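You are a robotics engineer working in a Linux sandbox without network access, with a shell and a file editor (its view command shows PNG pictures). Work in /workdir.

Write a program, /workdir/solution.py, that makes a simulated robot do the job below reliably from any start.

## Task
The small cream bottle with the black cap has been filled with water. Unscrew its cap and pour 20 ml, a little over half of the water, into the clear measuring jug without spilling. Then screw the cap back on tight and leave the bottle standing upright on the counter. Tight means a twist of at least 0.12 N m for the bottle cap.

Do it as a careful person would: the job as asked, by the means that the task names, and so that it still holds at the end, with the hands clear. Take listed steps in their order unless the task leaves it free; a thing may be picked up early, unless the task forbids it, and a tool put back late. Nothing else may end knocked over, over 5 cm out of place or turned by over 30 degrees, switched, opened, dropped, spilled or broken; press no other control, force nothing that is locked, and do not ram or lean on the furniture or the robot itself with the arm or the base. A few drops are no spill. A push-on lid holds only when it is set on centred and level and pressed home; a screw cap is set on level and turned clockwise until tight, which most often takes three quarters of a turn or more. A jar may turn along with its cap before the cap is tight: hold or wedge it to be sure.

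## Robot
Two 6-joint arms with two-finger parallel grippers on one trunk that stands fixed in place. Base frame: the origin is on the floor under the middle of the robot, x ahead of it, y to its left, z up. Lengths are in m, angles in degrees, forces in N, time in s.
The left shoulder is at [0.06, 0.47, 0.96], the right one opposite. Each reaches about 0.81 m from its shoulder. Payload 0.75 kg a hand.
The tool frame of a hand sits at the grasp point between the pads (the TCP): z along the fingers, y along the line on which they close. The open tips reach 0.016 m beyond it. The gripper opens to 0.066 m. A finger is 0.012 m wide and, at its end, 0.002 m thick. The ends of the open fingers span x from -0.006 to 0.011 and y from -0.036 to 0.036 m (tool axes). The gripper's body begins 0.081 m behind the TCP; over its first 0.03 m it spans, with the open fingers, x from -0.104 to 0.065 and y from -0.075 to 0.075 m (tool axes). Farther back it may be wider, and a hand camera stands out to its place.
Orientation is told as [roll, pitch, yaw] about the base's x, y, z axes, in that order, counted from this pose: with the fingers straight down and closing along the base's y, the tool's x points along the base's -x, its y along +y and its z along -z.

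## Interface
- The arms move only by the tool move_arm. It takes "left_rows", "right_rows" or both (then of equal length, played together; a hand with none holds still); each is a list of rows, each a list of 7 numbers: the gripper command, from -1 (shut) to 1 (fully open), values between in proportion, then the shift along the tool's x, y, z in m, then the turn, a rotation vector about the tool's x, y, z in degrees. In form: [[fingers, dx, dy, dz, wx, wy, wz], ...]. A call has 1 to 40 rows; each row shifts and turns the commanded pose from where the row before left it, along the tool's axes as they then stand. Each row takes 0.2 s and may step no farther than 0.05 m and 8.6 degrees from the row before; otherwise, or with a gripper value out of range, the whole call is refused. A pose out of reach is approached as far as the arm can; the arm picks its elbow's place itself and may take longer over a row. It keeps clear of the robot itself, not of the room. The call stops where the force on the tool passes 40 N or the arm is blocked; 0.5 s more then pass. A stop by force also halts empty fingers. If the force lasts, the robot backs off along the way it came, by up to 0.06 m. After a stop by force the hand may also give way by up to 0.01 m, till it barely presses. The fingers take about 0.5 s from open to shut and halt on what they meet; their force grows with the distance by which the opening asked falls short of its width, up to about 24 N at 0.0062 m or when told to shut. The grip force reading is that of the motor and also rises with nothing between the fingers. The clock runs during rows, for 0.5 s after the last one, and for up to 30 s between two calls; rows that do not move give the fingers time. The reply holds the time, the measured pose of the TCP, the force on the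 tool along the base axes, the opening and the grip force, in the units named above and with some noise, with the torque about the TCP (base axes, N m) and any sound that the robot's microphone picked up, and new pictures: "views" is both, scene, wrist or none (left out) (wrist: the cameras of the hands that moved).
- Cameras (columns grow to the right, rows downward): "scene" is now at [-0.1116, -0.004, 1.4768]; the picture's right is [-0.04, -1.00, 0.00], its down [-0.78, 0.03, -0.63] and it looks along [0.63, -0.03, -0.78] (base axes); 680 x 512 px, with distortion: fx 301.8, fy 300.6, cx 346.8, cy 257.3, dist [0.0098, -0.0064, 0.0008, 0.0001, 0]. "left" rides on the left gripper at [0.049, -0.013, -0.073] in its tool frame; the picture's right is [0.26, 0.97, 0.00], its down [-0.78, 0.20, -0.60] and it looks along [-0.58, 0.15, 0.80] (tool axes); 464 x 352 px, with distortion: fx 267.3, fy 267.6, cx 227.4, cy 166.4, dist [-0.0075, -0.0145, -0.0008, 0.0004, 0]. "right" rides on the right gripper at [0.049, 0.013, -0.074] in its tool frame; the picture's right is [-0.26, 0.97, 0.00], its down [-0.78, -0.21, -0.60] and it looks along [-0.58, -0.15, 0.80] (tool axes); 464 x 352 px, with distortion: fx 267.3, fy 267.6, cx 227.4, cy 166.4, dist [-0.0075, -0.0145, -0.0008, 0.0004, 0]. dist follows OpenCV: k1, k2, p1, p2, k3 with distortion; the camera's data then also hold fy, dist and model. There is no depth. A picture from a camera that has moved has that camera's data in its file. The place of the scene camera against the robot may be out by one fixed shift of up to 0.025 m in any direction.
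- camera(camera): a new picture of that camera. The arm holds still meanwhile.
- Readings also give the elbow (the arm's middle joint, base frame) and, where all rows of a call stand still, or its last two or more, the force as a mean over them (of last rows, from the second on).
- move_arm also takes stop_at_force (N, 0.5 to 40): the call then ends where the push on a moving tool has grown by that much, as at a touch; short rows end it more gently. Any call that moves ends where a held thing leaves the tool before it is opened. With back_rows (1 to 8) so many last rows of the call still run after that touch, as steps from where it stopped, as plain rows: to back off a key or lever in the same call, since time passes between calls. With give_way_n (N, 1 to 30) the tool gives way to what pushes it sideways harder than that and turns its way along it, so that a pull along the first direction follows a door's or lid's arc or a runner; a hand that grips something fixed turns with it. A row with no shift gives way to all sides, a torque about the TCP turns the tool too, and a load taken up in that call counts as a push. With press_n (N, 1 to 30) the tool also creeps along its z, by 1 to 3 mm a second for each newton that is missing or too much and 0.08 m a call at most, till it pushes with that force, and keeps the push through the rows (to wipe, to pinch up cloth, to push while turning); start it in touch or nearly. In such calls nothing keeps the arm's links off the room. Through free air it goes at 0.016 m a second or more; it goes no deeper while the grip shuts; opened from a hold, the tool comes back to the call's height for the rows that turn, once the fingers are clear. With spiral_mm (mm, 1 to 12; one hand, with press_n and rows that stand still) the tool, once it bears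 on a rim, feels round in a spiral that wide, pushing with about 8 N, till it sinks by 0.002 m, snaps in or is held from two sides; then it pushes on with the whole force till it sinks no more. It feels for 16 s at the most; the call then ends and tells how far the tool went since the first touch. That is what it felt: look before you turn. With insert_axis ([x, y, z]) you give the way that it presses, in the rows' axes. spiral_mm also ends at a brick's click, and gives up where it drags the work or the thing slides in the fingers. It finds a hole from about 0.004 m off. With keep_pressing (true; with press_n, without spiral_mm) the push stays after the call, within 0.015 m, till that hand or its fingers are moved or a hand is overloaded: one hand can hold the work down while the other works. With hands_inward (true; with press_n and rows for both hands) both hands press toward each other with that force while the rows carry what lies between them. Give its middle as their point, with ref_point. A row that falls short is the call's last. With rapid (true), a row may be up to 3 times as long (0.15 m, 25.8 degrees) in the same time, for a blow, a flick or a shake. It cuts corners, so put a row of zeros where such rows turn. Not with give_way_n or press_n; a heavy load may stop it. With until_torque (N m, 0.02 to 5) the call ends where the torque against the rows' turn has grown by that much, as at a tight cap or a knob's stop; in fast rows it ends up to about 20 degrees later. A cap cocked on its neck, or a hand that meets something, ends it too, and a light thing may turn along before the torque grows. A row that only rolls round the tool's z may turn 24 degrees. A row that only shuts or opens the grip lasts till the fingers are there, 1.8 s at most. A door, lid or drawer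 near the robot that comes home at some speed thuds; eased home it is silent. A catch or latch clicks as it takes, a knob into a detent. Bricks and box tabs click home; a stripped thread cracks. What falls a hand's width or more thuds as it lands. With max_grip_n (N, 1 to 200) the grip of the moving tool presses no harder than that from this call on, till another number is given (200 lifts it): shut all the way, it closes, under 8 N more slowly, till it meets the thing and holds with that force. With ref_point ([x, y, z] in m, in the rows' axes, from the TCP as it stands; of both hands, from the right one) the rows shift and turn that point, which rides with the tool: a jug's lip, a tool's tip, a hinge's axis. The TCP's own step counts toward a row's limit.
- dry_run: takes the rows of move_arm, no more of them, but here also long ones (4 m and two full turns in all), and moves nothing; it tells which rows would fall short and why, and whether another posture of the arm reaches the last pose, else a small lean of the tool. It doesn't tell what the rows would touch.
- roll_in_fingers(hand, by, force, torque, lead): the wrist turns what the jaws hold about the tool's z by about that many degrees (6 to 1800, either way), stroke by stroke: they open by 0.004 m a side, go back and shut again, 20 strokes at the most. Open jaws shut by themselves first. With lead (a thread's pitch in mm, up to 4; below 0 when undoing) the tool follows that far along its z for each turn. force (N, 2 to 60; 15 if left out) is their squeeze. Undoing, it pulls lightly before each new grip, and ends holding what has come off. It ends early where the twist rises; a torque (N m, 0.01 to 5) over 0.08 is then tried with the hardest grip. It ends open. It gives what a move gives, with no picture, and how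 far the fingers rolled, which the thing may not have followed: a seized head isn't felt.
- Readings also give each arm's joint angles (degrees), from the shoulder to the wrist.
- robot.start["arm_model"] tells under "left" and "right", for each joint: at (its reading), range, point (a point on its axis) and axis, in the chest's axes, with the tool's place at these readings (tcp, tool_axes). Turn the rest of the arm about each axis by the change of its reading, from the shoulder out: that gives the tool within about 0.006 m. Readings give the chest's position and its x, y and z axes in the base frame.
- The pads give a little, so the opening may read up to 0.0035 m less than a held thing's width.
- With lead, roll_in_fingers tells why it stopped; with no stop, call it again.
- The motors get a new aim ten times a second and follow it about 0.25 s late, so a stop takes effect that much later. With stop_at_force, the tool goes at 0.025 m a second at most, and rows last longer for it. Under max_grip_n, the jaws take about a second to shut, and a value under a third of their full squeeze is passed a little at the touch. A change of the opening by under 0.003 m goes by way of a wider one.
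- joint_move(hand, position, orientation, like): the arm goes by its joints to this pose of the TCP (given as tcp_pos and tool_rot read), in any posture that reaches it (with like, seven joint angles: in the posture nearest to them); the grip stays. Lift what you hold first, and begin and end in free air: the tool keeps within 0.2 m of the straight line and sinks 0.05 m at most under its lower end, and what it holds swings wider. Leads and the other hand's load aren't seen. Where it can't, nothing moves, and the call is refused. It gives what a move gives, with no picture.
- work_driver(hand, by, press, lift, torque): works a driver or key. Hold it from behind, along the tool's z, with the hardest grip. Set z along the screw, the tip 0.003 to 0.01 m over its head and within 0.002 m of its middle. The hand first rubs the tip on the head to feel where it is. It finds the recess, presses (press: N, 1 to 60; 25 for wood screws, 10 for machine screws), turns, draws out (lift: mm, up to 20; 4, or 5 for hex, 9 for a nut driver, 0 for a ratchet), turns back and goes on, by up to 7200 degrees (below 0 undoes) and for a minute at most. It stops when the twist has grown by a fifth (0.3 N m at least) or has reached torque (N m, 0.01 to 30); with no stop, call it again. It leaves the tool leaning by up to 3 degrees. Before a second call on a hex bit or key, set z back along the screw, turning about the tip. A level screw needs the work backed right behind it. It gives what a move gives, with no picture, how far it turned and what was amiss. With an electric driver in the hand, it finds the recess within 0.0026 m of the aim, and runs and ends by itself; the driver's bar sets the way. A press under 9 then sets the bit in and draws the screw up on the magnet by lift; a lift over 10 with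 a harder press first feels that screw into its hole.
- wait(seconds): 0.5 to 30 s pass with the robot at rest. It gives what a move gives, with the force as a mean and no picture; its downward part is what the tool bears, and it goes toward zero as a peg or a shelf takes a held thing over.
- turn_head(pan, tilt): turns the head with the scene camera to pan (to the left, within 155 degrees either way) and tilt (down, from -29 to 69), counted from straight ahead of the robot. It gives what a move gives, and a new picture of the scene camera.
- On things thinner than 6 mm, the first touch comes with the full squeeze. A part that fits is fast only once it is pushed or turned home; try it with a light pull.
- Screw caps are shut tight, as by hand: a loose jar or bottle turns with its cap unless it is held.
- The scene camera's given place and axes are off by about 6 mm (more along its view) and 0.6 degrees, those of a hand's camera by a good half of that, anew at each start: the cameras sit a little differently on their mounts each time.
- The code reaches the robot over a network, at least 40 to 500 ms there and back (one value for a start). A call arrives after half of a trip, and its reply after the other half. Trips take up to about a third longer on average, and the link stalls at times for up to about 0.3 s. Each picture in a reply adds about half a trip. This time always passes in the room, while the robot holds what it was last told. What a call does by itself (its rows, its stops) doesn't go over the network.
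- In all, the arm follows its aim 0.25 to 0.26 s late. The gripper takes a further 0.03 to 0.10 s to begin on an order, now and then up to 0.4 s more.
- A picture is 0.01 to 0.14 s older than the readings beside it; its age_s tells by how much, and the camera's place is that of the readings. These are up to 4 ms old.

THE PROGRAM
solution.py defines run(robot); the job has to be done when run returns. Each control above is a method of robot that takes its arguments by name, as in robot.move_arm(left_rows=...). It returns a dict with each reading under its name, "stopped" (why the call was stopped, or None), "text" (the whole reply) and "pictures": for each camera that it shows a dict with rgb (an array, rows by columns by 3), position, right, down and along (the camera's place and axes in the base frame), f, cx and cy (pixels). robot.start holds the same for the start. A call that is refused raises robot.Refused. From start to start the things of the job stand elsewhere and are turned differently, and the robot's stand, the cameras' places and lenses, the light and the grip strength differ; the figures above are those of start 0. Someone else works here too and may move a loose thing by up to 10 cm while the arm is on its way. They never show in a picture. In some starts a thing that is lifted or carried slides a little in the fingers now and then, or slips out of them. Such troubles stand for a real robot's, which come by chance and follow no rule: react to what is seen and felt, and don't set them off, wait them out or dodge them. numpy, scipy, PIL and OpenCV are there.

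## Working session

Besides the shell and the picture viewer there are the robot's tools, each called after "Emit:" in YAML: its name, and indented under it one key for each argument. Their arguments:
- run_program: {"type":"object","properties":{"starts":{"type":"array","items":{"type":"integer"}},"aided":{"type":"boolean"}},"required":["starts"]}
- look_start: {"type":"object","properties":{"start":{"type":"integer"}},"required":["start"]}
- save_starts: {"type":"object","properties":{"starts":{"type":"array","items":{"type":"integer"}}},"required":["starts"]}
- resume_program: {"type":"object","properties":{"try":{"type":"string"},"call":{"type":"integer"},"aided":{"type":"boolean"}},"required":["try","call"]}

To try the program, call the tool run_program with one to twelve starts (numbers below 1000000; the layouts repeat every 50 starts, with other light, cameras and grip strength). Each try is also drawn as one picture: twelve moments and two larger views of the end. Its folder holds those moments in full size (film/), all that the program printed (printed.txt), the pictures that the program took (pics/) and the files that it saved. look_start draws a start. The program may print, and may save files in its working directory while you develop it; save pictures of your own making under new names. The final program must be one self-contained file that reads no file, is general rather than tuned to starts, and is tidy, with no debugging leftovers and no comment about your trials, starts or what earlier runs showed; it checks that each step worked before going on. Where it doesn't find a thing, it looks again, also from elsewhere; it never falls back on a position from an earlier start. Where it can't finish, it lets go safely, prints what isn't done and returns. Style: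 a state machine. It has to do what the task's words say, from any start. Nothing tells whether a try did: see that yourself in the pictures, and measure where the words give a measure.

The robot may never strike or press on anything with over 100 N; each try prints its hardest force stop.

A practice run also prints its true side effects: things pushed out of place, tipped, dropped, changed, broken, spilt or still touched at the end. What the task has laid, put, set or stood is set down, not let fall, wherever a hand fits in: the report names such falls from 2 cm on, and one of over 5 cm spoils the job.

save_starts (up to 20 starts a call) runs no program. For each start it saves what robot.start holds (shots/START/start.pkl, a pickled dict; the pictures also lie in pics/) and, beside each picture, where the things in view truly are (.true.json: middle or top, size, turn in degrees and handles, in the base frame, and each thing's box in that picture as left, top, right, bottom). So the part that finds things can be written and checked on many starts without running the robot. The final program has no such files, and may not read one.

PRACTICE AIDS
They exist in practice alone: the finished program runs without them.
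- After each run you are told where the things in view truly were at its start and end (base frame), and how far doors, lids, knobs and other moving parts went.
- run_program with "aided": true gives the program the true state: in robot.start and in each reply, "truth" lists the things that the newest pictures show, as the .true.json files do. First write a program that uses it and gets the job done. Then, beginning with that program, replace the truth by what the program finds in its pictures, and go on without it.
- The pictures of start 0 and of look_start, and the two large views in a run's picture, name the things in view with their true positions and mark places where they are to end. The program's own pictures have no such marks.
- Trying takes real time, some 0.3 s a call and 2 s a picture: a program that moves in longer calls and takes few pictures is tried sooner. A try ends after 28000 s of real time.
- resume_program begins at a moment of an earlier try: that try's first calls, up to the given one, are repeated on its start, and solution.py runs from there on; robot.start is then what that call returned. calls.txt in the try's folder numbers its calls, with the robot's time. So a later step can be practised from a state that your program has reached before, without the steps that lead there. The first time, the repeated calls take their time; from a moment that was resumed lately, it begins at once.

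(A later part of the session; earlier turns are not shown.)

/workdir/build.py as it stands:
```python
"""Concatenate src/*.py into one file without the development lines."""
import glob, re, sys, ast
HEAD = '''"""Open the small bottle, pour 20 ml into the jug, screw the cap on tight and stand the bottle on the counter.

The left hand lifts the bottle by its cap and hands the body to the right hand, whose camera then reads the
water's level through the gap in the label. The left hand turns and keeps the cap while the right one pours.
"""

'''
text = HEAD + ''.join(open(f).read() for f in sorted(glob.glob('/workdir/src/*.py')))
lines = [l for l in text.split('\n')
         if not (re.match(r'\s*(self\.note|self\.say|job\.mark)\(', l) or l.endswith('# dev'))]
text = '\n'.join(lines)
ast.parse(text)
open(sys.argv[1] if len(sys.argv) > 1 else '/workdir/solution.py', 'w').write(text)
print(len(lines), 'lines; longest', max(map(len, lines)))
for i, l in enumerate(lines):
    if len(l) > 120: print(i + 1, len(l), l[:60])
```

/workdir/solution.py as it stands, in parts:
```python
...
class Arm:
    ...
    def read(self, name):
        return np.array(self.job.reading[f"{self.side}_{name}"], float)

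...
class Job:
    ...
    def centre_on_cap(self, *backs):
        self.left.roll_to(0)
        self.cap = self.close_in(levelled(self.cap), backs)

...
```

View /workdir/tmp/m47.png

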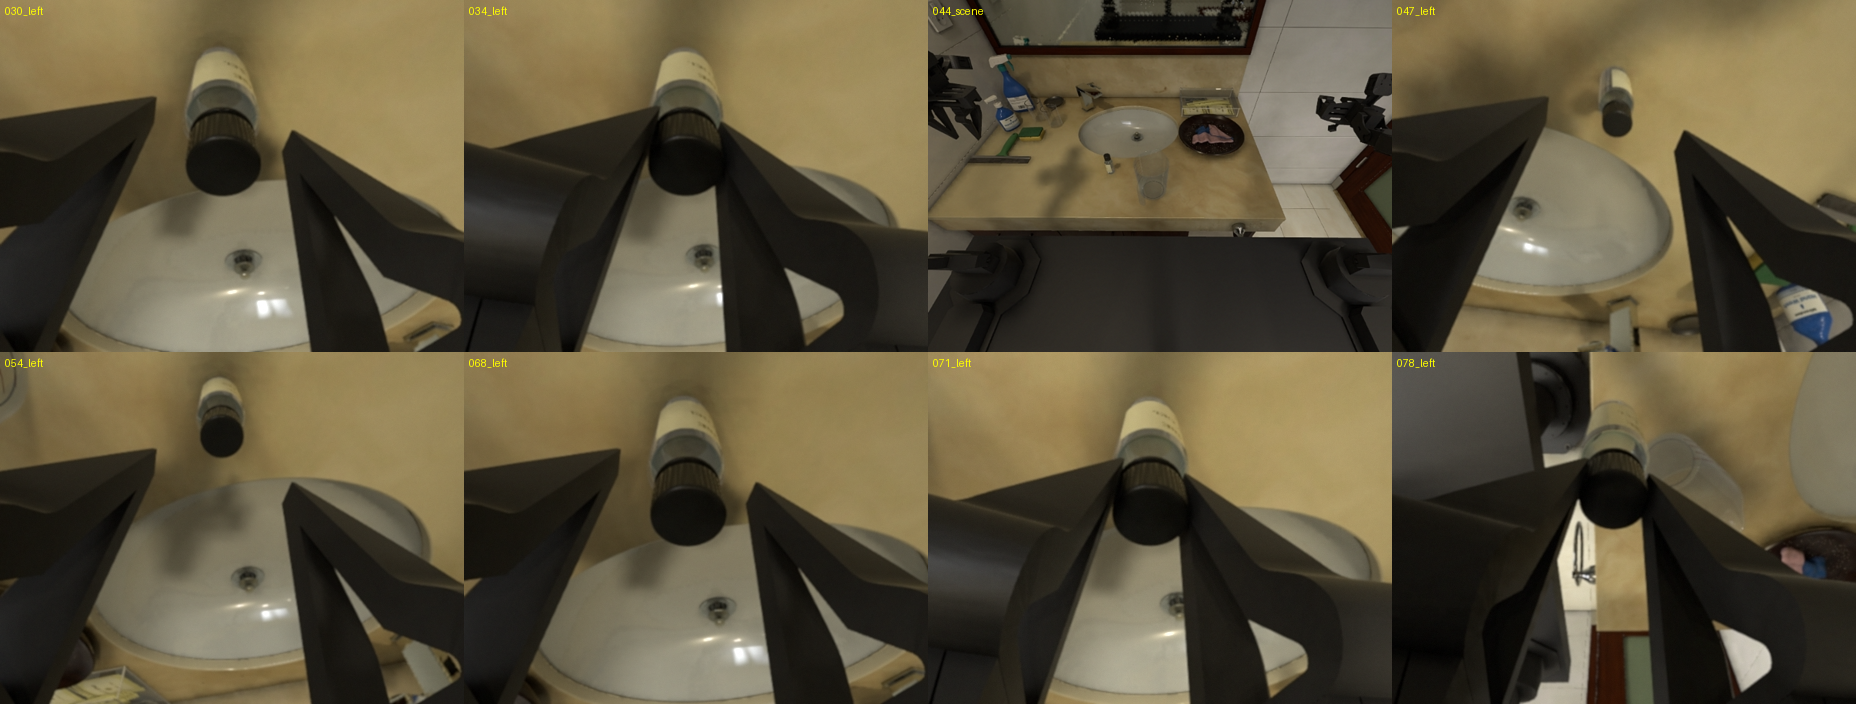

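View /workdir/tmp/m43.png

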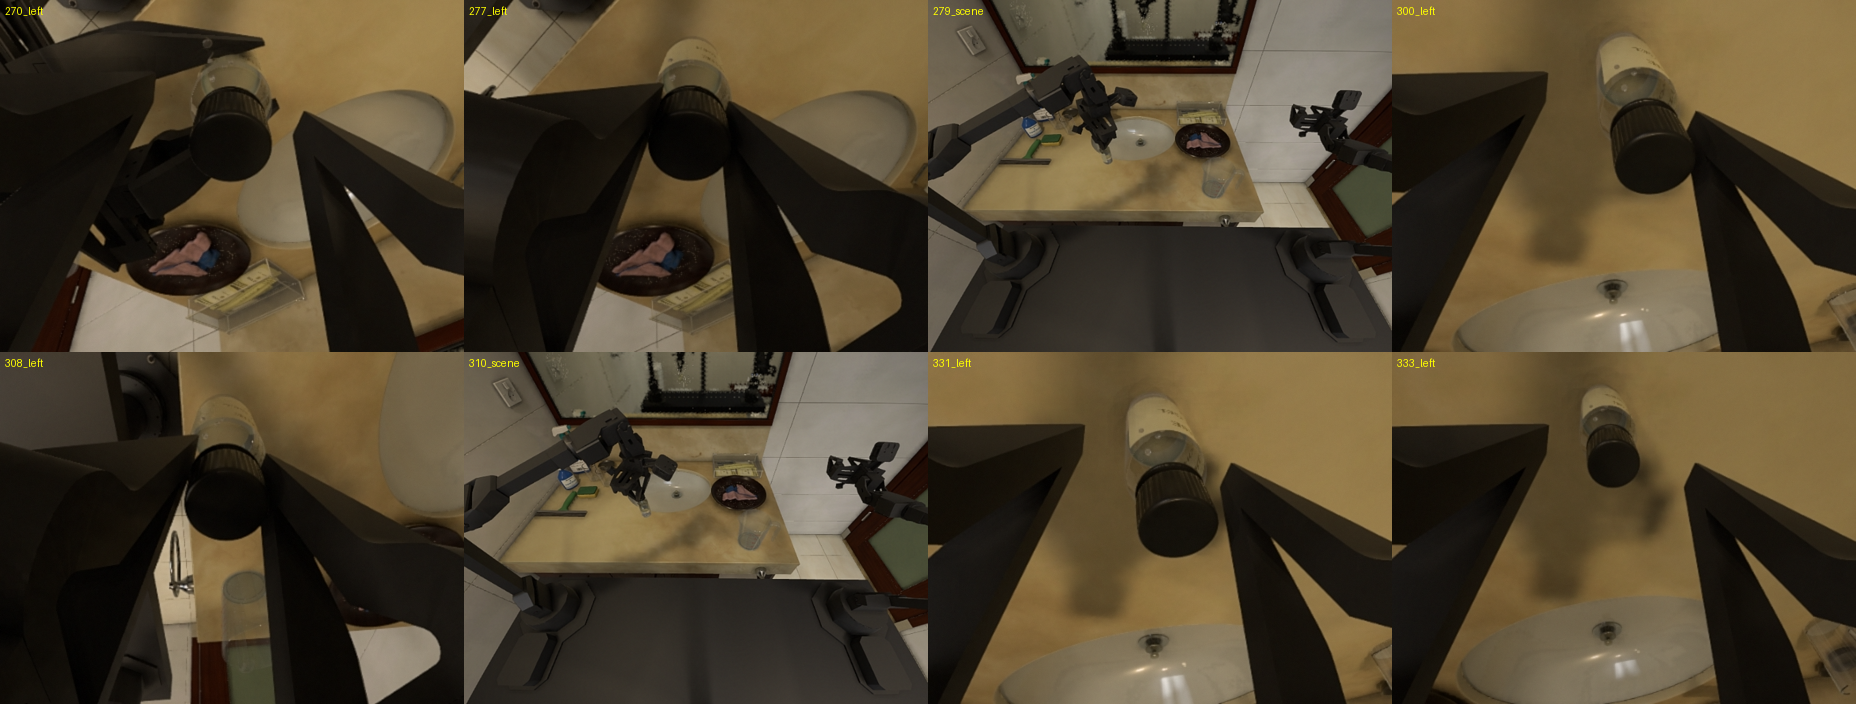

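View /workdir/tmp/seq43.png

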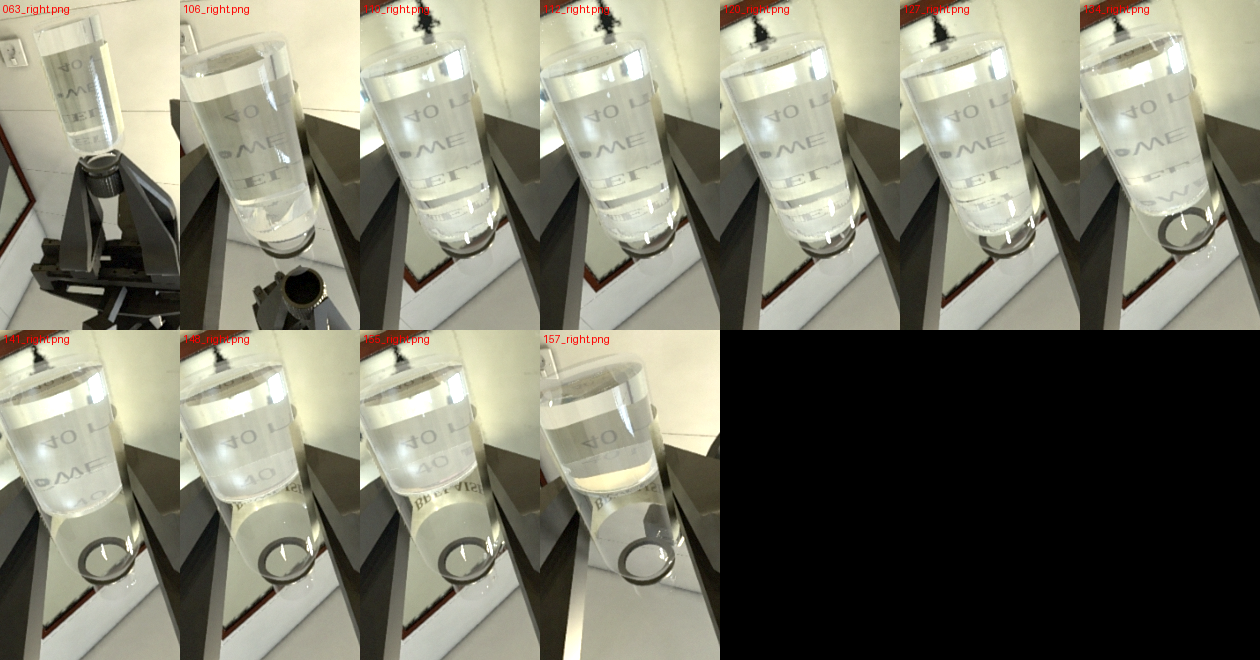

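```bash
cd /workdir && cat > tmp/moment.py <<'EOF'
import sys,glob
for d in sorted(glob.glob(f'/workdir/runs/{sys.argv[1]}_*')):
    C=[l.split() for l in open(d+'/calls.txt')]
    cams=[int(c[0]) for c in C if c[3] in('camera','turn_head')]
    # the tightening is the first long run of moves in the second half without a picture
    for i in range(len(cams)-2):
        if cams[i+1]-cams[i]>27 and cams[i]>120:
            print(d.split('/')[-1],cams[i+2],cams[i-1:i+5]);break
EOF
./py tmp/moment.py 057
cat > undo.py <<'EOF'
import numpy as np
def run(robot):
    def roll(g,by):
        r=robot.move_arm(left_rows=[[g,0,0,0,0,0,by/2],[g,0,0,0,0,0,by/2],[g,0,0,0,0,0,0]])
        return r['left_torque'][2],r['left_joint angles'][6],r
    g=2*0.05/0.066-1
    roll(g,16);roll(g,16);roll(g,-8)
    free=np.mean([roll(g,-3)[0] for _ in range(8)])
    r=robot.move_arm(left_rows=[[-1,0,0,0,0,0,0]]*2)
    t=np.array([roll(-1,-2 if k<16 else -6)[0]-free for k in range(26)])
    print('gaps',r['left_finger_gap'],r['right_finger_gap'],'free %.2f'%free,'peak(mean of 3) %.2f'%np.abs(np.convolve(t,np.ones(3)/3,'valid')).max(),'after %.2f'%abs(t[-4:].mean()),np.round(t,2).tolist())
EOF
cp undo.py solution.py
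```

```text
057_start40 240 [184, 194, 236, 240, 245, 251]
057_start41 262 [190, 200, 258, 262, 272, 278]
057_start42 303 [242, 250, 295, 303, 313, 319]
057_start43 231 [176, 181, 224, 231, 236, 242]
057_start44 253 [199, 203, 247, 253, 263, 269]
057_start45 258 [209, 213, 254, 258, 261, 267]
057_start46 258 [196, 201, 252, 258, 262, 268]
057_start47 308 [241, 248, 305, 308, 311, 317]
057_start48 253 [199, 202, 246, 253, 256, 262]
057_start49 301 [245, 249, 294, 301, 304, 310]
```

Emit:
resume_program:
  try: "057_start40"
  call: 240

```text
start 40: the program ran to its end; ended at 469 s after 38 calls; force stops 0; side effects: gel is still touched; gel/cap is still touched; picture: runs/058_start40/film.png
truly, at the start (base frame, m): shower gel bottle middle [0.353, 0.217, 0.845], turned -175.0 degrees; measuring jug middle [0.359, -0.091, 0.872], turned -50.0 degrees; bottle cap middle [0.353, 0.217, 0.886], turned -175.0 degrees
truly, at the end (base frame, m): shower gel bottle middle [0.289, 0.201, 1.086], turned 151.0 degrees; measuring jug middle [0.359, -0.091, 0.872], turned -50.0 degrees; bottle cap middle [0.292, 0.2, 1.13], turned 132.0 degrees
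gaps 0.0225 0.0263 free -0.03 peak(mean of 3) 0.08 after 0.05 [-0.03, 0.0, -0.03, -0.03, 0.01, -0.08, -0.06, 0.01, -0.02, -0.09, -0.04, -0.04, -0.03, -0.02, -0.04, -0.04, -0.03, -0.04, -0.05, -0.04, -0.08, -0.11, -0.04, -0.03, -0.05, -0.07]
```

```bash
cd /workdir && grep -l "as found" runs/*/out.txt 2>/dev/null; for f in $(grep -l "as found" runs/*/out.txt); do echo $f; grep "as found\|^after\|turned" $f | cut -c1-600; done; cat runs/058_start40/calls.txt | tail -42 | tr '\n' '|'
```

```text
runs/041_start50/out.txt
runs/041_start52/out.txt
runs/041_start73/out.txt
runs/041_start76/out.txt
runs/041_start50/out.txt
as found yaws [(141.0, 1.086), (141.0, 1.127)]
as found 13:-0.21 12:-0.19 11:-0.21 10:-0.17 9:-0.20 8:-0.24 7:-0.21 5:-0.20 4:-0.18 3:-0.16 2:-0.16 0:-0.11
as found yaws [(141.0, 1.085), (155.0, 1.126)]
171 turned 164.4
214 turned -41.4 0.07042 [0.000 0.000 0.024 0.000 0.001 0.038 0.020 0.023 -0.027 -0.012 0.054 0.129 0.151 0.171 0.223 0.175 0.182 0.215 0.223 0.216 0.173 0.173 0.177 0.186 0.143 0.366]
after yaws [(141.0, 1.086), (48.0, 1.127)]
after 13:-0.19 12:-0.19 11:-0.24 11:-0.20 10:-0.20 9:-0.24 8:-0.22 7:-0.23 6:-0.22 5:-0.18 4:-0.22 2:-0.21 1:-0.09 0:-0.16 -4:-0.12 -8:-0.09 -13:-0.07 -18:-0.05 -22:-0.04 -27:-0.04 -32:-0.05 -37:-0.07 -41:-0.04 -46:-0.09
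after yaws [(141.0, 1.086), (107.0, 1.128)]
runs/041_start52/out.txt
as found yaws [(149.0, 1.069), (149.0, 1.11)]
as found 12:-0.23 11:-0.26 10:-0.24 9:-0.24 8:-0.26 8:-0.24 6:-0.29 6:-0.23 5:-0.22 4:-0.20 2:-0.21 1:-0.19
as found yaws [(149.0, 1.07), (161.0, 1.111)]
178 turned 164.5
234 turned -33.4 0.01807 [0.000 0.000 0.047 0.045 0.005 0.047 0.013 0.006 0.006 0.014 0.014 0.036 0.133 0.194 0.164 0.154 0.105 0.154 0.215 0.222 0.194 0.230 0.214 0.213 0.239 0.252 0.252 0.221 0.273 0.282 0.251 0.283]
after yaws [(149.0, 1.071), (47.0, 1.112)]
after 9:-0.20 8:-0.27 7:-0.24 5:-0.21 4:-0.24 3:-0.22 1:-0.17 -0:-0.20 -2:-0.13 -3:-0.04 -5:-0.07 -6:-0.15 -8:-0.03 -10:-0.07 -15:-0.02 -20:0.01 -25:-0.02 -29:-0.01 -34:0.01 -39:0.00 -44:0.00 -48:0.02 -53:0.02 -58:0.00
after yaws [(150.0, 1.071), (115.0, 1.112)]
runs/041_start73/out.txt
as found yaws [(154.0, 1.089), (154.0, 1.13)]
as found 14:-0.29 13:-0.18 12:-0.21 11:-0.23 10:-0.23 9:-0.19 8:-0.23 7:-0.20 6:-0.27 5:-0.15 3:-0.14 2:-0.26
as found yaws [(154.0, 1.09), (166.0, 1.131)]
184 turned 164.6
241 turned -41.8 0.02512 [0.000 0.000 0.047 0.027 0.017 -0.000 0.009 0.048 0.040 0.009 0.068 0.160 0.175 0.185 0.268 0.198 0.206 0.230 0.200 0.167 0.187 0.217 0.265 0.235 0.274 0.245 0.267 0.245 0.248 0.268 0.250 0.215 0.254 0.284 0.245 0.267 0.314]
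after yaws [(153.0, 1.087), (61.0, 1.128)]
after 12:-0.24 11:-0.26 10:-0.29 9:-0.21 8:-0.24 7:-0.23 6:-0.28 5:-0.19 4:-0.21 2:-0.21 1:-0.16 -0:-0.27 -2:-0.14 -3:-0.14 -8:-0.09 -12:-0.05 -17:-0.04 -22:-0.03 -26:-0.06 -31:-0.03 -36:-0.03 -40:-0.00 -45:-0.05 -49:-0.07
after yaws [(153.0, 1.087), (123.0, 1.129)]
runs/041_start76/out.txt
as found yaws [(158.0, 1.082), (158.0, 1.122)]
as found 12:-0.17 11:-0.17 10:-0.16 9:-0.17 8:-0.20 7:-0.21 6:-0.20 4:-0.19 3:-0.13 2:-0.13 1:-0.11 -0:-0.13
as found yaws [(158.0, 1.081), (171.0, 1.122)]
178 turned 164.4
227 turned -40.5 0.05551 [0.000 0.000 -0.036 0.028 0.018 0.004 0.008 -0.001 -0.059 0.006 -0.008 0.085 0.147 0.161 0.259 0.183 0.270 0.163 0.269 0.204 0.214 0.252 0.201 0.180 0.260 0.307 0.296]
after yaws [(154.0, 1.082), (62.0, 1.122)]
after 11:-0.26 10:-0.26 9:-0.30 8:-0.29 7:-0.27 6:-0.18 5:-0.21 4:-0.24 3:-0.26 2:-0.21 0:-0.20 -1:-0.18 -2:-0.18 -3:-0.15 -8:-0.15 -13:-0.12 -18:-0.07 -23:-0.04 -27:-0.11 -32:-0.03 -37:-0.04 -42:-0.05 -46:-0.03 -52:-0.04
after yaws [(154.0, 1.081), (125.0, 1.122)]
237 417.0 s move_arm|238 418.3 s move_arm|239 419.6 s move_arm|240 419.8 s camera|241 421.2 s move_arm|242 422.4 s move_arm|243 423.7 s move_arm|244 425.0 s move_arm|245 426.3 s move_arm|246 427.6 s move_arm|247 428.9 s move_arm|248 430.2 s move_arm|249 431.5 s move_arm|250 432.8 s move_arm|251 434.1 s move_arm|252 435.4 s move_arm|253 436.7 s move_arm|254 438.1 s move_arm|255 439.4 s move_arm|256 440.7 s move_arm|257 441.9 s move_arm|258 443.2 s move_arm|259 444.5 s move_arm|260 445.9 s move_arm|261 447.2 s move_arm|262 448.5 s move_arm|263 449.8 s move_arm|264 451.1 s move_arm|265 452.4 s move_arm|266 453.7 s move_arm|267 454.9 s move_arm|268 456.2 s move_arm|269 457.6 s move_arm|270 458.9 s move_arm|271 460.1 s move_arm|272 461.4 s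 move_arm|273 462.8 s move_arm|274 464.0 s move_arm|275 465.3 s move_arm|276 466.6 s move_arm|277 467.9 s move_arm|278 469.2 s move_arm|
```

```bash
cd /workdir && sed -n '60,100p;180,242p' runs/057_start40/calls.txt | tr '\n' '|'; echo; diff <(head -240 runs/057_start40/calls.txt) <(head -240 runs/058_start40/calls.txt) | head -20; ls runs/058_start40/pics | tail -12; ls runs/057_start40/pics | grep png | tr '\n' ' '
```

```text
60 100.0 s move_arm|61 101.0 s move_arm|62 102.3 s move_arm|63 103.6 s move_arm|64 103.8 s camera|65 105.5 s move_arm|66 107.1 s move_arm|67 108.5 s move_arm|68 110.2 s move_arm|69 111.5 s move_arm|70 111.7 s camera|71 114.0 s move_arm|72 115.3 s move_arm|73 115.5 s camera|74 116.9 s move_arm|75 118.2 s move_arm|76 119.5 s move_arm|77 119.7 s camera|78 123.7 s move_arm|79 125.5 s move_arm|80 133.8 s move_arm|81 136.0 s move_arm|82 139.7 s move_arm|83 139.9 s camera|84 142.2 s move_arm|85 142.4 s camera|86 146.0 s move_arm|87 147.2 s turn_head|88 152.6 s move_arm|89 152.8 s camera|90 154.5 s turn_head|91 156.5 s move_arm|92 156.6 s camera|93 158.1 s turn_head|94 161.3 s move_arm|95 161.4 s camera|96 162.9 s turn_head|97 163.8 s camera|98 166.6 s move_arm|99 168.1 s turn_head|100 172.8 s move_arm|180 338.2 s move_arm|181 339.5 s move_arm|182 340.9 s move_arm|183 342.2 s move_arm|184 342.3 s camera|185 343.9 s move_arm|186 345.1 s move_arm|187 346.4 s move_arm|188 347.7 s move_arm|189 349.1 s move_arm|190 350.3 s move_arm|191 351.6 s move_arm|192 353.0 s move_arm|193 354.3 s move_arm|194 354.4 s camera|195 358.3 s move_arm|196 359.6 s move_arm|197 360.9 s move_arm|198 362.2 s move_arm|199 363.4 s move_arm|200 364.7 s move_arm|201 366.1 s move_arm|202 367.5 s move_arm|203 369.6 s move_arm|204 371.7 s move_arm|205 373.8 s move_arm|206 375.9 s move_arm|207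 378.0 s move_arm|208 380.1 s move_arm|209 382.2 s move_arm|210 384.3 s move_arm|211 386.4 s move_arm|212 387.8 s move_arm|213 389.3 s move_arm|214 390.6 s move_arm|215 391.9 s move_arm|216 393.2 s move_arm|217 394.5 s move_arm|218 395.9 s move_arm|219 397.1 s move_arm|220 398.5 s move_arm|221 399.8 s move_arm|222 401.0 s move_arm|223 402.4 s move_arm|224 403.7 s move_arm|225 405.0 s move_arm|226 406.2 s move_arm|227 407.6 s move_arm|228 408.9 s move_arm|229 410.2 s move_arm|230 411.5 s move_arm|231 412.8 s move_arm|232 414.9 s move_arm|233 416.0 s move_arm|234 417.5 s move_arm|235 418.8 s move_arm|236 419.0 s camera|237 420.7 s move_arm|238 422.0 s move_arm|239 423.4 s move_arm|240 423.6 s camera|241 425.1 s move_arm|242 426.4 s move_arm|
6,8c6,8
< 6 6.9 s camera
< 7 8.6 s turn_head
< 8 10.9 s turn_head
---
> 6 6.8 s camera
> 7 8.5 s turn_head
> 8 10.8 s turn_head
10,240c10,240
< 10 16.7 s camera
< 11 19.6 s turn_head
< 12 22.1 s move_arm
< 13 25.0 s move_arm
< 14 26.3 s move_arm
< 15 26.4 s camera
< 16 28.9 s move_arm
< 17 30.2 s move_arm
< 18 31.5 s move_arm
< 19 31.7 s camera
< 20 34.2 s move_arm
281_left.json
281_left.png
000_left.png 000_right.png 000_scene.png 002_left.png 004_right.png 007_right.png 008_scene.png 009_scene.png 012_left.png 013_scene.png 018_left.png 023_left.png 028_left.png 032_left.png 038_left.png 043_right.png 048_right.png 053_right.png 055_right.png 058_right.png 060_right.png 063_right.png 079_left.png 087_left.png 090_left.png 095_left.png 103_left.png 106_right.png 108_scene.png 110_right.png 111_scene.png 113_right.png 114_scene.png 116_right.png 117_scene.png 118_right.png 120_scene.png 126_right.png 127_scene.png 133_right.png 134_scene.png 140_right.png 141_scene.png 147_right.png 148_scene.png 154_right.png 155_scene.png 161_right.png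 163_right.png 170_left.png 173_left.png 184_left.png 190_left.png 199_left.png 203_left.png 215_left.png 226_left.png 271_left.png 275_left.png 280_left.png 287_left.png 288_scene.png 289_scene.png 311_left.png 313_left.png 
```

Emit:
resume_program:
  try: "057_start40"
  call: 77

```text
start 40: the program ran to its end; ended at 166 s after 38 calls; force stops 0; side effects: gel is still touched; gel/cap is still touched; picture: runs/059_start40/film.png
truly, at the start (base frame, m): shower gel bottle middle [0.353, 0.217, 0.845], turned -175.0 degrees; measuring jug middle [0.359, -0.091, 0.872], turned -50.0 degrees; bottle cap middle [0.353, 0.217, 0.886], turned -175.0 degrees
truly, at the end (base frame, m): shower gel bottle middle [0.284, 0.198, 1.084], turned 152.0 degrees; measuring jug middle [0.359, -0.091, 0.872], turned -50.0 degrees; bottle cap middle [0.287, 0.199, 1.126], turned -116.0 degrees
gaps 0.0221 0.0264 free -0.00 peak(mean of 3) 0.30 after 0.04 [-0.33, -0.26, -0.31, -0.31, -0.22, -0.21, -0.15, -0.19, -0.2, -0.14, -0.18, -0.12, -0.1, -0.11, -0.09, -0.13, -0.08, -0.07, -0.14, -0.03, -0.1, -0.01, -0.04, -0.03, -0.03, -0.09]
```

```bash
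cd /workdir && cat > onward.py <<'EOF'
import numpy as np
def run(robot):
    s=robot.start
    print('at resume',s['left_torque'],s['left_joint angles'][6],s['left_finger_gap'],s['right_finger_gap'],s['left_ft_force'])
    o=[]
    for k in range(40):
        by=1.5 if k<10 else 4
        r=robot.move_arm(left_rows=[[-1,0,0,0,0,0,by],[-1,0,0,0,0,0,0]])
        o.append(f"{r['left_joint angles'][6]:.0f}:{r['left_torque'][2]:.2f}")
    print(*o)
EOF
cp onward.py solution.py
```

```text
(no output)
```

Emit:
resume_program:
  try: "057_start40"
  call: 229

```text
start 40: the program ran to its end; ended at 450 s after 40 calls; force stops 0; side effects: gel is still touched; gel/cap is still touched; picture: runs/060_start40/film.png
truly, at the start (base frame, m): shower gel bottle middle [0.353, 0.217, 0.845], turned -175.0 degrees; measuring jug middle [0.359, -0.091, 0.872], turned -50.0 degrees; bottle cap middle [0.353, 0.217, 0.886], turned -175.0 degrees
truly, at the end (base frame, m): shower gel bottle middle [0.289, 0.202, 1.088], turned 151.0 degrees; measuring jug middle [0.359, -0.091, 0.872], turned -50.0 degrees; bottle cap middle [0.291, 0.203, 1.13], turned -96.0 degrees
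at resume [0.29, 0.28, 0.05] 38.3 0.0222 0.0259 [2.5, -4.0, 4.9]
37:0.01 35:0.03 34:0.08 32:0.09 31:-0.02 29:0.05 28:0.02 26:0.03 25:0.10 24:0.02 19:0.08 15:0.06 11:0.02 7:0.06 3:0.08 -1:0.05 -5:0.06 -9:0.10 -13:0.11 -17:0.02 -21:0.03 -25:0.09 -29:0.03 -33:0.06 -37:0.11 -41:0.11 -45:0.00 -49:0.04 -53:0.13 -57:0.00 -60:0.03 -65:0.10 -69:0.09 -73:0.10 -77:0.08 -81:0.06 -85:0.03 -89:0.09 -93:0.06 -97:0.07
```

```bash
cd /workdir && cat > aftercheck.py <<'EOF'
import numpy as np
ns={};exec(open('/workdir/tmp/solution_v1.py').read(),ns)
Base=ns['Job']
class Check(Base):
    def report(j):
        Base.report(j)
        j.closure='shut';j.tries.clear();state='survey'
        while state not in('unscrew','done'):
            try: state=getattr(j,state)()
            except ns['Setback'] as e: print('check setback',state,e);state='recover'
        if state=='done': return print('no check')
        j.centre_on_cap(0.03,0.015,0,0)
        def roll(g,by):
            return j.robot.move_arm(left_rows=[[g,0,0,0,0,0,by/2],[g,0,0,0,0,0,by/2],[g,0,0,0,0,0,0]])['left_torque'][2]
        g=2*0.05/0.066-1
        roll(g,16);roll(g,16);roll(g,-8)
        free=np.mean([roll(g,-3) for _ in range(8)])
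        j.robot.move_arm(left_rows=[[-1,0,0,0,0,0,0]]*2)
        t=np.array([roll(-1,-1 if k<10 else -2 if k<18 else -6)-free for k in range(28)])
        print('UNDO poured %.1f; mean of first 8: %.2f; slack: %.2f'%(j.poured,-t[1:9].mean(),-t[-5:].mean()),np.round(-t,2).tolist())
ns['Job']=Check
run=ns['run']
EOF
cp aftercheck.py solution.py
```

```text
(no output)
```

Emit:
run_program:
  starts: [40,41,42,43,44,45,46,47,48,49]
  aided: true

```text
start 40: the program ran to its end; ended at 664 s after 390 calls; force stops 0; side effects: gel is still touched; gel/cap is still touched; picture: runs/061_start40/film.png
truly, at the start (base frame, m): shower gel bottle middle [0.353, 0.217, 0.845], turned -175.0 degrees; measuring jug middle [0.359, -0.091, 0.872], turned -50.0 degrees; bottle cap middle [0.353, 0.217, 0.886], turned -175.0 degrees
truly, at the end (base frame, m): shower gel bottle middle [0.287, 0.197, 1.085], turned 173.0 degrees; measuring jug middle [0.359, -0.091, 0.872], turned -50.0 degrees; bottle cap middle [0.287, 0.196, 1.127], turned 150.0 degrees
Done; about 20 ml were poured.
UNDO poured 20.4; mean of first 8: 0.23; slack: 0.04 [0.13, 0.23, 0.25, 0.25, 0.21, 0.27, 0.24, 0.2, 0.2, 0.23, 0.17, 0.12, 0.18, 0.14, 0.11, 0.06, 0.09, 0.06, 0.03, 0.07, 0.04, 0.05, 0.08, 0.04, 0.06, 0.02, 0.04, 0.03]

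start 41: the program ran to its end; ended at 652 s after 399 calls; force stops 0; side effects: gel is still touched; gel/cap is still touched; picture: runs/061_start41/film.png
truly, at the start (base frame, m): shower gel bottle middle [0.337, 0.089, 0.845], turned -120.0 degrees; measuring jug middle [0.411, -0.096, 0.872], turned -86.0 degrees; bottle cap middle [0.337, 0.089, 0.886], turned -120.0 degrees
truly, at the end (base frame, m): shower gel bottle middle [0.291, 0.192, 1.084], turned 169.0 degrees; measuring jug middle [0.411, -0.096, 0.872], turned -86.0 degrees; bottle cap middle [0.291, 0.192, 1.126], turned 157.0 degrees
Done; about 21 ml were poured.
UNDO poured 20.7; mean of first 8: 0.20; slack: 0.05 [0.16, 0.3, 0.21, 0.2, 0.21, 0.13, 0.16, 0.21, 0.15, 0.13, 0.13, 0.12, 0.09, 0.08, 0.07, 0.08, 0.12, 0.01, 0.06, 0.1, 0.04, 0.03, -0.01, 0.01, 0.05, 0.08, 0.11, 0.0]

start 42: the program ran to its end; ended at 705 s after 380 calls; force stops 0; side effects: gel is still touched; gel/cap is still touched; picture: runs/061_start42/film.png
truly, at the start (base frame, m): shower gel bottle middle [0.503, 0.165, 0.845], turned -138.0 degrees; measuring jug middle [0.365, -0.275, 0.872], turned -115.0 degrees; bottle cap middle [0.503, 0.165, 0.886], turned -138.0 degrees
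truly, at the end (base frame, m): shower gel bottle middle [0.281, 0.191, 1.084], turned 172.0 degrees; measuring jug middle [0.365, -0.275, 0.872], turned -115.0 degrees; bottle cap middle [0.281, 0.19, 1.126], turned 155.0 degrees
truly, parts that move: basin stopper slides from 0 (shut) to 13 (open) mm: 13 at the start, 13 to 13 on the way, 13 at the end
Done; about 20 ml were poured.
UNDO poured 20.0; mean of first 8: 0.15; slack: 0.02 [0.16, 0.19, 0.16, 0.14, 0.19, 0.15, 0.13, 0.13, 0.11, 0.08, 0.12, 0.08, 0.1, 0.08, -0.01, 0.03, -0.03, -0.0, -0.02, -0.03, 0.06, -0.0, 0.02, 0.05, 0.03, 0.01, 0.03, -0.01]

start 43: the program ran to its end; ended at 654 s after 373 calls; force stops 0; side effects: gel is still touched; gel/cap is still touched; picture: runs/061_start43/film.png
truly, at the start (base frame, m): shower gel bottle middle [0.33, 0.335, 0.845], turned 49.0 degrees; measuring jug middle [0.367, -0.22, 0.872], turned -98.0 degrees; bottle cap middle [0.33, 0.335, 0.886], turned 49.0 degrees
truly, at the end (base frame, m): shower gel bottle middle [0.299, 0.188, 1.084], turned 164.0 degrees; measuring jug middle [0.367, -0.22, 0.872], turned -98.0 degrees; bottle cap middle [0.294, 0.186, 1.126], turned 144.0 degrees
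truly, parts that move: towel ring turns from 0 (shut) to 100 (open) degrees: 0 at the start, 0 to 0 on the way, 0 at the end
Done; about 20 ml were poured.
UNDO poured 20.0; mean of first 8: 0.22; slack: 0.07 [0.14, 0.25, 0.2, 0.2, 0.22, 0.24, 0.16, 0.25, 0.2, 0.2, 0.24, 0.16, 0.2, 0.12, 0.12, 0.08, 0.05, 0.12, 0.06, 0.08, 0.02, 0.02, 0.05, 0.06, 0.12, 0.02, 0.06, 0.08]

start 44: the program ran to its end; ended at 889 s after 457 calls; force stops 0; side effects: gel is still touched; gel/cap is still touched; picture: runs/061_start44/film.png
truly, at the start (base frame, m): shower gel bottle middle [0.299, 0.17, 0.845], turned 56.0 degrees; measuring jug middle [0.362, -0.149, 0.872], turned 102.0 degrees; bottle cap middle [0.299, 0.17, 0.886], turned 56.0 degrees
truly, at the end (base frame, m): shower gel bottle middle [0.289, 0.174, 1.082], turned 169.0 degrees; measuring jug middle [0.362, -0.149, 0.872], turned 102.0 degrees; bottle cap middle [0.288, 0.176, 1.124], turned 146.0 degrees
Done; about 20 ml were poured.
check setback hand_over the right camera does not see the cap
UNDO poured 20.1; mean of first 8: 0.22; slack: 0.03 [0.15, 0.22, 0.2, 0.24, 0.23, 0.21, 0.29, 0.21, 0.21, 0.21, 0.14, 0.16, 0.18, 0.12, 0.1, 0.16, 0.08, 0.09, 0.03, 0.05, 0.07, 0.05, -0.01, 0.04, 0.03, 0.04, 0.02, 0.03]

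start 45: the program ran to its end; ended at 664 s after 382 calls; force stops 0; side effects: gel is still touched; gel/cap is still touched; picture: runs/061_start45/film.png
truly, at the start (base frame, m): shower gel bottle middle [0.356, 0.36, 0.845], turned 141.0 degrees; measuring jug middle [0.403, -0.163, 0.872], turned -146.0 degrees; bottle cap middle [0.356, 0.36, 0.886], turned 141.0 degrees
truly, at the end (base frame, m): shower gel bottle middle [0.287, 0.187, 1.085], turned 170.0 degrees; measuring jug middle [0.403, -0.163, 0.872], turned -146.0 degrees; bottle cap middle [0.286, 0.186, 1.127], turned 149.0 degrees
truly, parts that move: top drawer slides from 0 (shut) to 380 (open) mm: 0 at the start, 0 to 0 on the way, 0 at the end
Done; about 21 ml were poured.
UNDO poured 20.7; mean of first 8: 0.22; slack: 0.04 [0.12, 0.26, 0.24, 0.21, 0.21, 0.21, 0.23, 0.19, 0.21, 0.19, 0.16, 0.17, 0.1, 0.11, 0.09, 0.09, 0.09, 0.07, 0.08, 0.07, -0.01, 0.03, 0.07, 0.06, 0.07, 0.05, 0.02, 0.01]

start 46: the program ran to its end; ended at 697 s after 399 calls; force stops 0; side effects: gel is still touched; gel/cap is still touched; picture: runs/061_start46/film.png
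truly, at the start (base frame, m): shower gel bottle middle [0.25, 0.284, 0.845], turned -129.0 degrees; measuring jug middle [0.286, -0.111, 0.872], turned 13.0 degrees; bottle cap middle [0.25, 0.284, 0.886], turned -129.0 degrees
truly, at the end (base frame, m): shower gel bottle middle [0.293, 0.191, 1.082], turned 170.0 degrees; measuring jug middle [0.286, -0.111, 0.872], turned 13.0 degrees; bottle cap middle [0.291, 0.189, 1.123], turned 154.0 degrees
truly, parts that move: towel ring turns from 0 (shut) to 100 (open) degrees: 0 at the start, 0 to 0 on the way, 0 at the end
Done; about 21 ml were poured.
UNDO poured 20.6; mean of first 8: 0.22; slack: 0.00 [0.13, 0.26, 0.23, 0.28, 0.16, 0.18, 0.23, 0.23, 0.2, 0.11, 0.15, 0.15, 0.09, 0.06, 0.08, 0.03, -0.01, 0.0, 0.03, 0.03, 0.0, 0.04, -0.02, 0.01, 0.0, 0.01, -0.01, 0.0]

start 47: the program ran to its end; ended at 622 s after 383 calls; force stops 0; side effects: gel is still touched; gel/cap is still touched; picture: runs/061_start47/film.png
truly, at the start (base frame, m): shower gel bottle middle [0.468, 0.248, 0.845], turned 176.0 degrees; measuring jug middle [0.368, 0.067, 0.872], turned 161.0 degrees; bottle cap middle [0.468, 0.248, 0.886], turned 176.0 degrees
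truly, at the end (base frame, m): shower gel bottle middle [0.286, 0.187, 1.083], turned 171.0 degrees; measuring jug middle [0.368, 0.067, 0.872], turned 161.0 degrees; bottle cap middle [0.285, 0.185, 1.125], turned 121.0 degrees
truly, parts that move: basin stopper slides from 0 (shut) to 13 (open) mm: 13 at the start, 13 to 13 on the way, 13 at the end
Done; about 21 ml were poured.
UNDO poured 20.6; mean of first 8: 0.24; slack: 0.03 [0.17, 0.27, 0.26, 0.22, 0.2, 0.23, 0.25, 0.24, 0.27, 0.2, 0.21, 0.21, 0.2, 0.13, 0.14, 0.1, 0.07, 0.05, 0.01, 0.02, 0.02, 0.03, -0.02, 0.02, 0.07, -0.03, 0.04, 0.08]

start 48: the program ran to its end; ended at 616 s after 384 calls; force stops 0; side effects: gel is still touched; gel/cap is still touched; picture: runs/061_start48/film.png
truly, at the start (base frame, m): shower gel bottle middle [0.366, 0.258, 0.845], turned 92.0 degrees; measuring jug middle [0.345, -0.145, 0.872], turned 153.0 degrees; bottle cap middle [0.366, 0.258, 0.886], turned 92.0 degrees
truly, at the end (base frame, m): shower gel bottle middle [0.286, 0.186, 1.082], turned 175.0 degrees; measuring jug middle [0.345, -0.145, 0.872], turned 153.0 degrees; bottle cap middle [0.285, 0.185, 1.124], turned 155.0 degrees
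truly, parts that move: top drawer slides from 0 (shut) to 380 (open) mm: 0 at the start, 0 to 0 on the way, 0 at the end
Done; about 20 ml were poured.
UNDO poured 20.1; mean of first 8: 0.20; slack: 0.02 [0.12, 0.21, 0.2, 0.2, 0.22, 0.19, 0.27, 0.17, 0.14, 0.15, 0.17, 0.13, 0.18, 0.11, 0.07, 0.15, 0.02, 0.02, 0.02, -0.03, 0.04, 0.08, 0.07, 0.0, 0.03, 0.08, -0.01, 0.0]

start 49: the program ran to its end; ended at 709 s after 472 calls; force stops 0; side effects: gel is still touched; gel/cap is still touched; picture: runs/061_start49/film.png
truly, at the start (base frame, m): shower gel bottle middle [0.386, 0.178, 0.845], turned -126.0 degrees; measuring jug middle [0.324, 0.0, 0.872], turned -149.0 degrees; bottle cap middle [0.386, 0.178, 0.886], turned -126.0 degrees
truly, at the end (base frame, m): shower gel bottle middle [0.277, 0.186, 1.087], turned 148.0 degrees; measuring jug middle [0.324, 0.0, 0.872], turned -149.0 degrees; bottle cap middle [0.278, 0.185, 1.129], turned 122.0 degrees
truly, parts that move: basin stopper slides from 0 (shut) to 13 (open) mm: 13 at the start, 13 to 13 on the way, 13 at the end
Done; about 20 ml were poured.
UNDO poured 19.6; mean of first 8: 0.23; slack: 0.06 [0.12, 0.24, 0.24, 0.2, 0.29, 0.25, 0.19, 0.21, 0.24, 0.22, 0.16, 0.17, 0.19, 0.16, 0.12, 0.1, 0.11, 0.12, 0.04, 0.08, 0.09, 0.08, 0.1, 0.09, 0.09, 0.03, 0.06, 0.04]
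```

```bash
cd /workdir && cp tmp/solution_v1.py solution.py && cat faults.py; grep -l "does not take the thread\|jams on the neck" runs/*/out.txt runs/*/printed.txt 2>/dev/null
```

```text
import sys;sys.path.insert(0,'/workdir')
import exp,dev,os
from exp import *
from collections import Counter
N=Counter()
def once(k,n=1):
    N[k]+=1;return N[k]<=n
class Quick(Dev):
    def measure(s):
        s.pour_done=True;return 'come_back'
class Jam(Quick):
    def screw_on(s):
        if once('jam'):
            s.closure='loose';s.left.roll_to(40,8,.001);raise Setback('INJECTED jam')
        return Dev.screw_on(s)
    def hand_over(s):
        if once('ho'):
            r=s.right;r.sweep(r.facing(HAND_OVER+BODY_GRIP,90)@Pose([0,0,-.12]));raise Setback('INJECTED hand_over')
        return Dev.hand_over(s)
class Lost(Quick):
    def go_to_jug(s):
        n=Dev.go_to_jug(s);s.left.fingers(.05);s.left.fingers(0);return n
class NoCap(Quick):
    def set_cap_on(s):
        s.left.go(s.seat@Pose([0,0,-.03]));raise Setback('INJECTED cap')
class Neck(Quick):
    def see_neck(s,*a):
        if once('neck'): raise Setback('INJECTED neck')
        return Dev.see_neck(s,*a)
    def tighten(s):
        if once('t'):
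            s.centre_on_cap(0,0);s.left.roll_to(120);s.grip(s.left);s.left.roll_to(165);raise Setback('INJECTED tighten')
        return Dev.tighten(s)
class NoJug(Dev):
    def see_jug(s,h):
        return Dev.see_jug(s,h[:1]) and s.closure!='open'
class Back(Quick):
    def take_back(s):
        if once('tb'):
            s.centre_on_cap(.02);raise Setback('INJECTED take_back')
        return Dev.take_back(s)
    def put_down(s):
        if once('pd'):
            s.lower(BOTTLE_HEIGHT);s.left.line(s.left.aim.shifted(.05*Z),.01);raise Setback('INJECTED cling')
        return Dev.put_down(s)
    def withdraw(s):
        if once('wd'):
            s.standing=False;raise Setback('INJECTED not seen after release')
        return Dev.withdraw(s)
@dev.recorded
def run(robot):
    exp.quiet()
    q=open('/workdir/tmp/queue.txt').read().split()
    x=np.array(robot.start['truth'] and [t['centre'] for t in robot.start['truth'] if 'shower' in t['name']][0])
    name=min(q,key=lambda w:np.linalg.norm(np.array(w.split(':')[1:],float)-x[:2])).split(':')[0]
    print('MODE',name)
    NS['Job']=globals()[name]
    NS['run'](robot)
```

```bash
cd /workdir && cat > onward.py <<'EOF'
def run(robot):
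    o=[];j=robot.start['left_joint angles'][6]
    for k in range(70):
        by=8 if j>-90 else 2
        r=robot.move_arm(left_rows=[[-1,0,0,0,0,0,by],[-1,0,0,0,0,0,0]])
        j=r['left_joint angles'][6]
        o.append(f"{j:.0f}:{r['left_torque'][2]:.2f}")
        if r['left_torque'][2]>0.33 or j<-165: break
    print(*o)
EOF
cp onward.py solution.py
```

```text
(no output)
```

Emit:
resume_program:
  try: "057_start40"
  call: 229

```text
start 40: the program ran to its end; ended at 441 s after 31 calls; force stops 0; side effects: gel is still touched; gel/cap is still touched; picture: runs/062_start40/film.png
truly, at the start (base frame, m): shower gel bottle middle [0.353, 0.217, 0.845], turned -175.0 degrees; measuring jug middle [0.359, -0.091, 0.872], turned -50.0 degrees; bottle cap middle [0.353, 0.217, 0.886], turned -175.0 degrees
truly, at the end (base frame, m): shower gel bottle middle [0.288, 0.201, 1.088], turned 151.0 degrees; measuring jug middle [0.359, -0.091, 0.872], turned -50.0 degrees; bottle cap middle [0.29, 0.202, 1.129], turned -123.0 degrees
30:0.01 22:0.06 14:0.06 6:0.02 -2:0.10 -10:0.05 -18:0.05 -26:0.09 -34:0.06 -42:0.08 -50:0.09 -58:0.03 -66:0.07 -74:0.11 -82:0.05 -90:0.07 -98:0.13 -100:0.09 -101:0.09 -104:0.18 -106:0.12 -107:0.16 -109:0.25 -111:0.16 -113:0.22 -115:0.22 -117:0.26 -119:0.23 -121:0.29 -123:0.25 -125:0.34
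```

```bash
cd /workdir && ./py build.py solution.py && md5sum solution.py runs/057_start40/solution.py runs/056_start30/solution.py
```

```text
1399 lines; longest 120
b07e67dbc1d2cb7669a5d8904a81510e  solution.py
b07e67dbc1d2cb7669a5d8904a81510e  runs/057_start40/solution.py
b07e67dbc1d2cb7669a5d8904a81510e  runs/056_start30/solution.py
```

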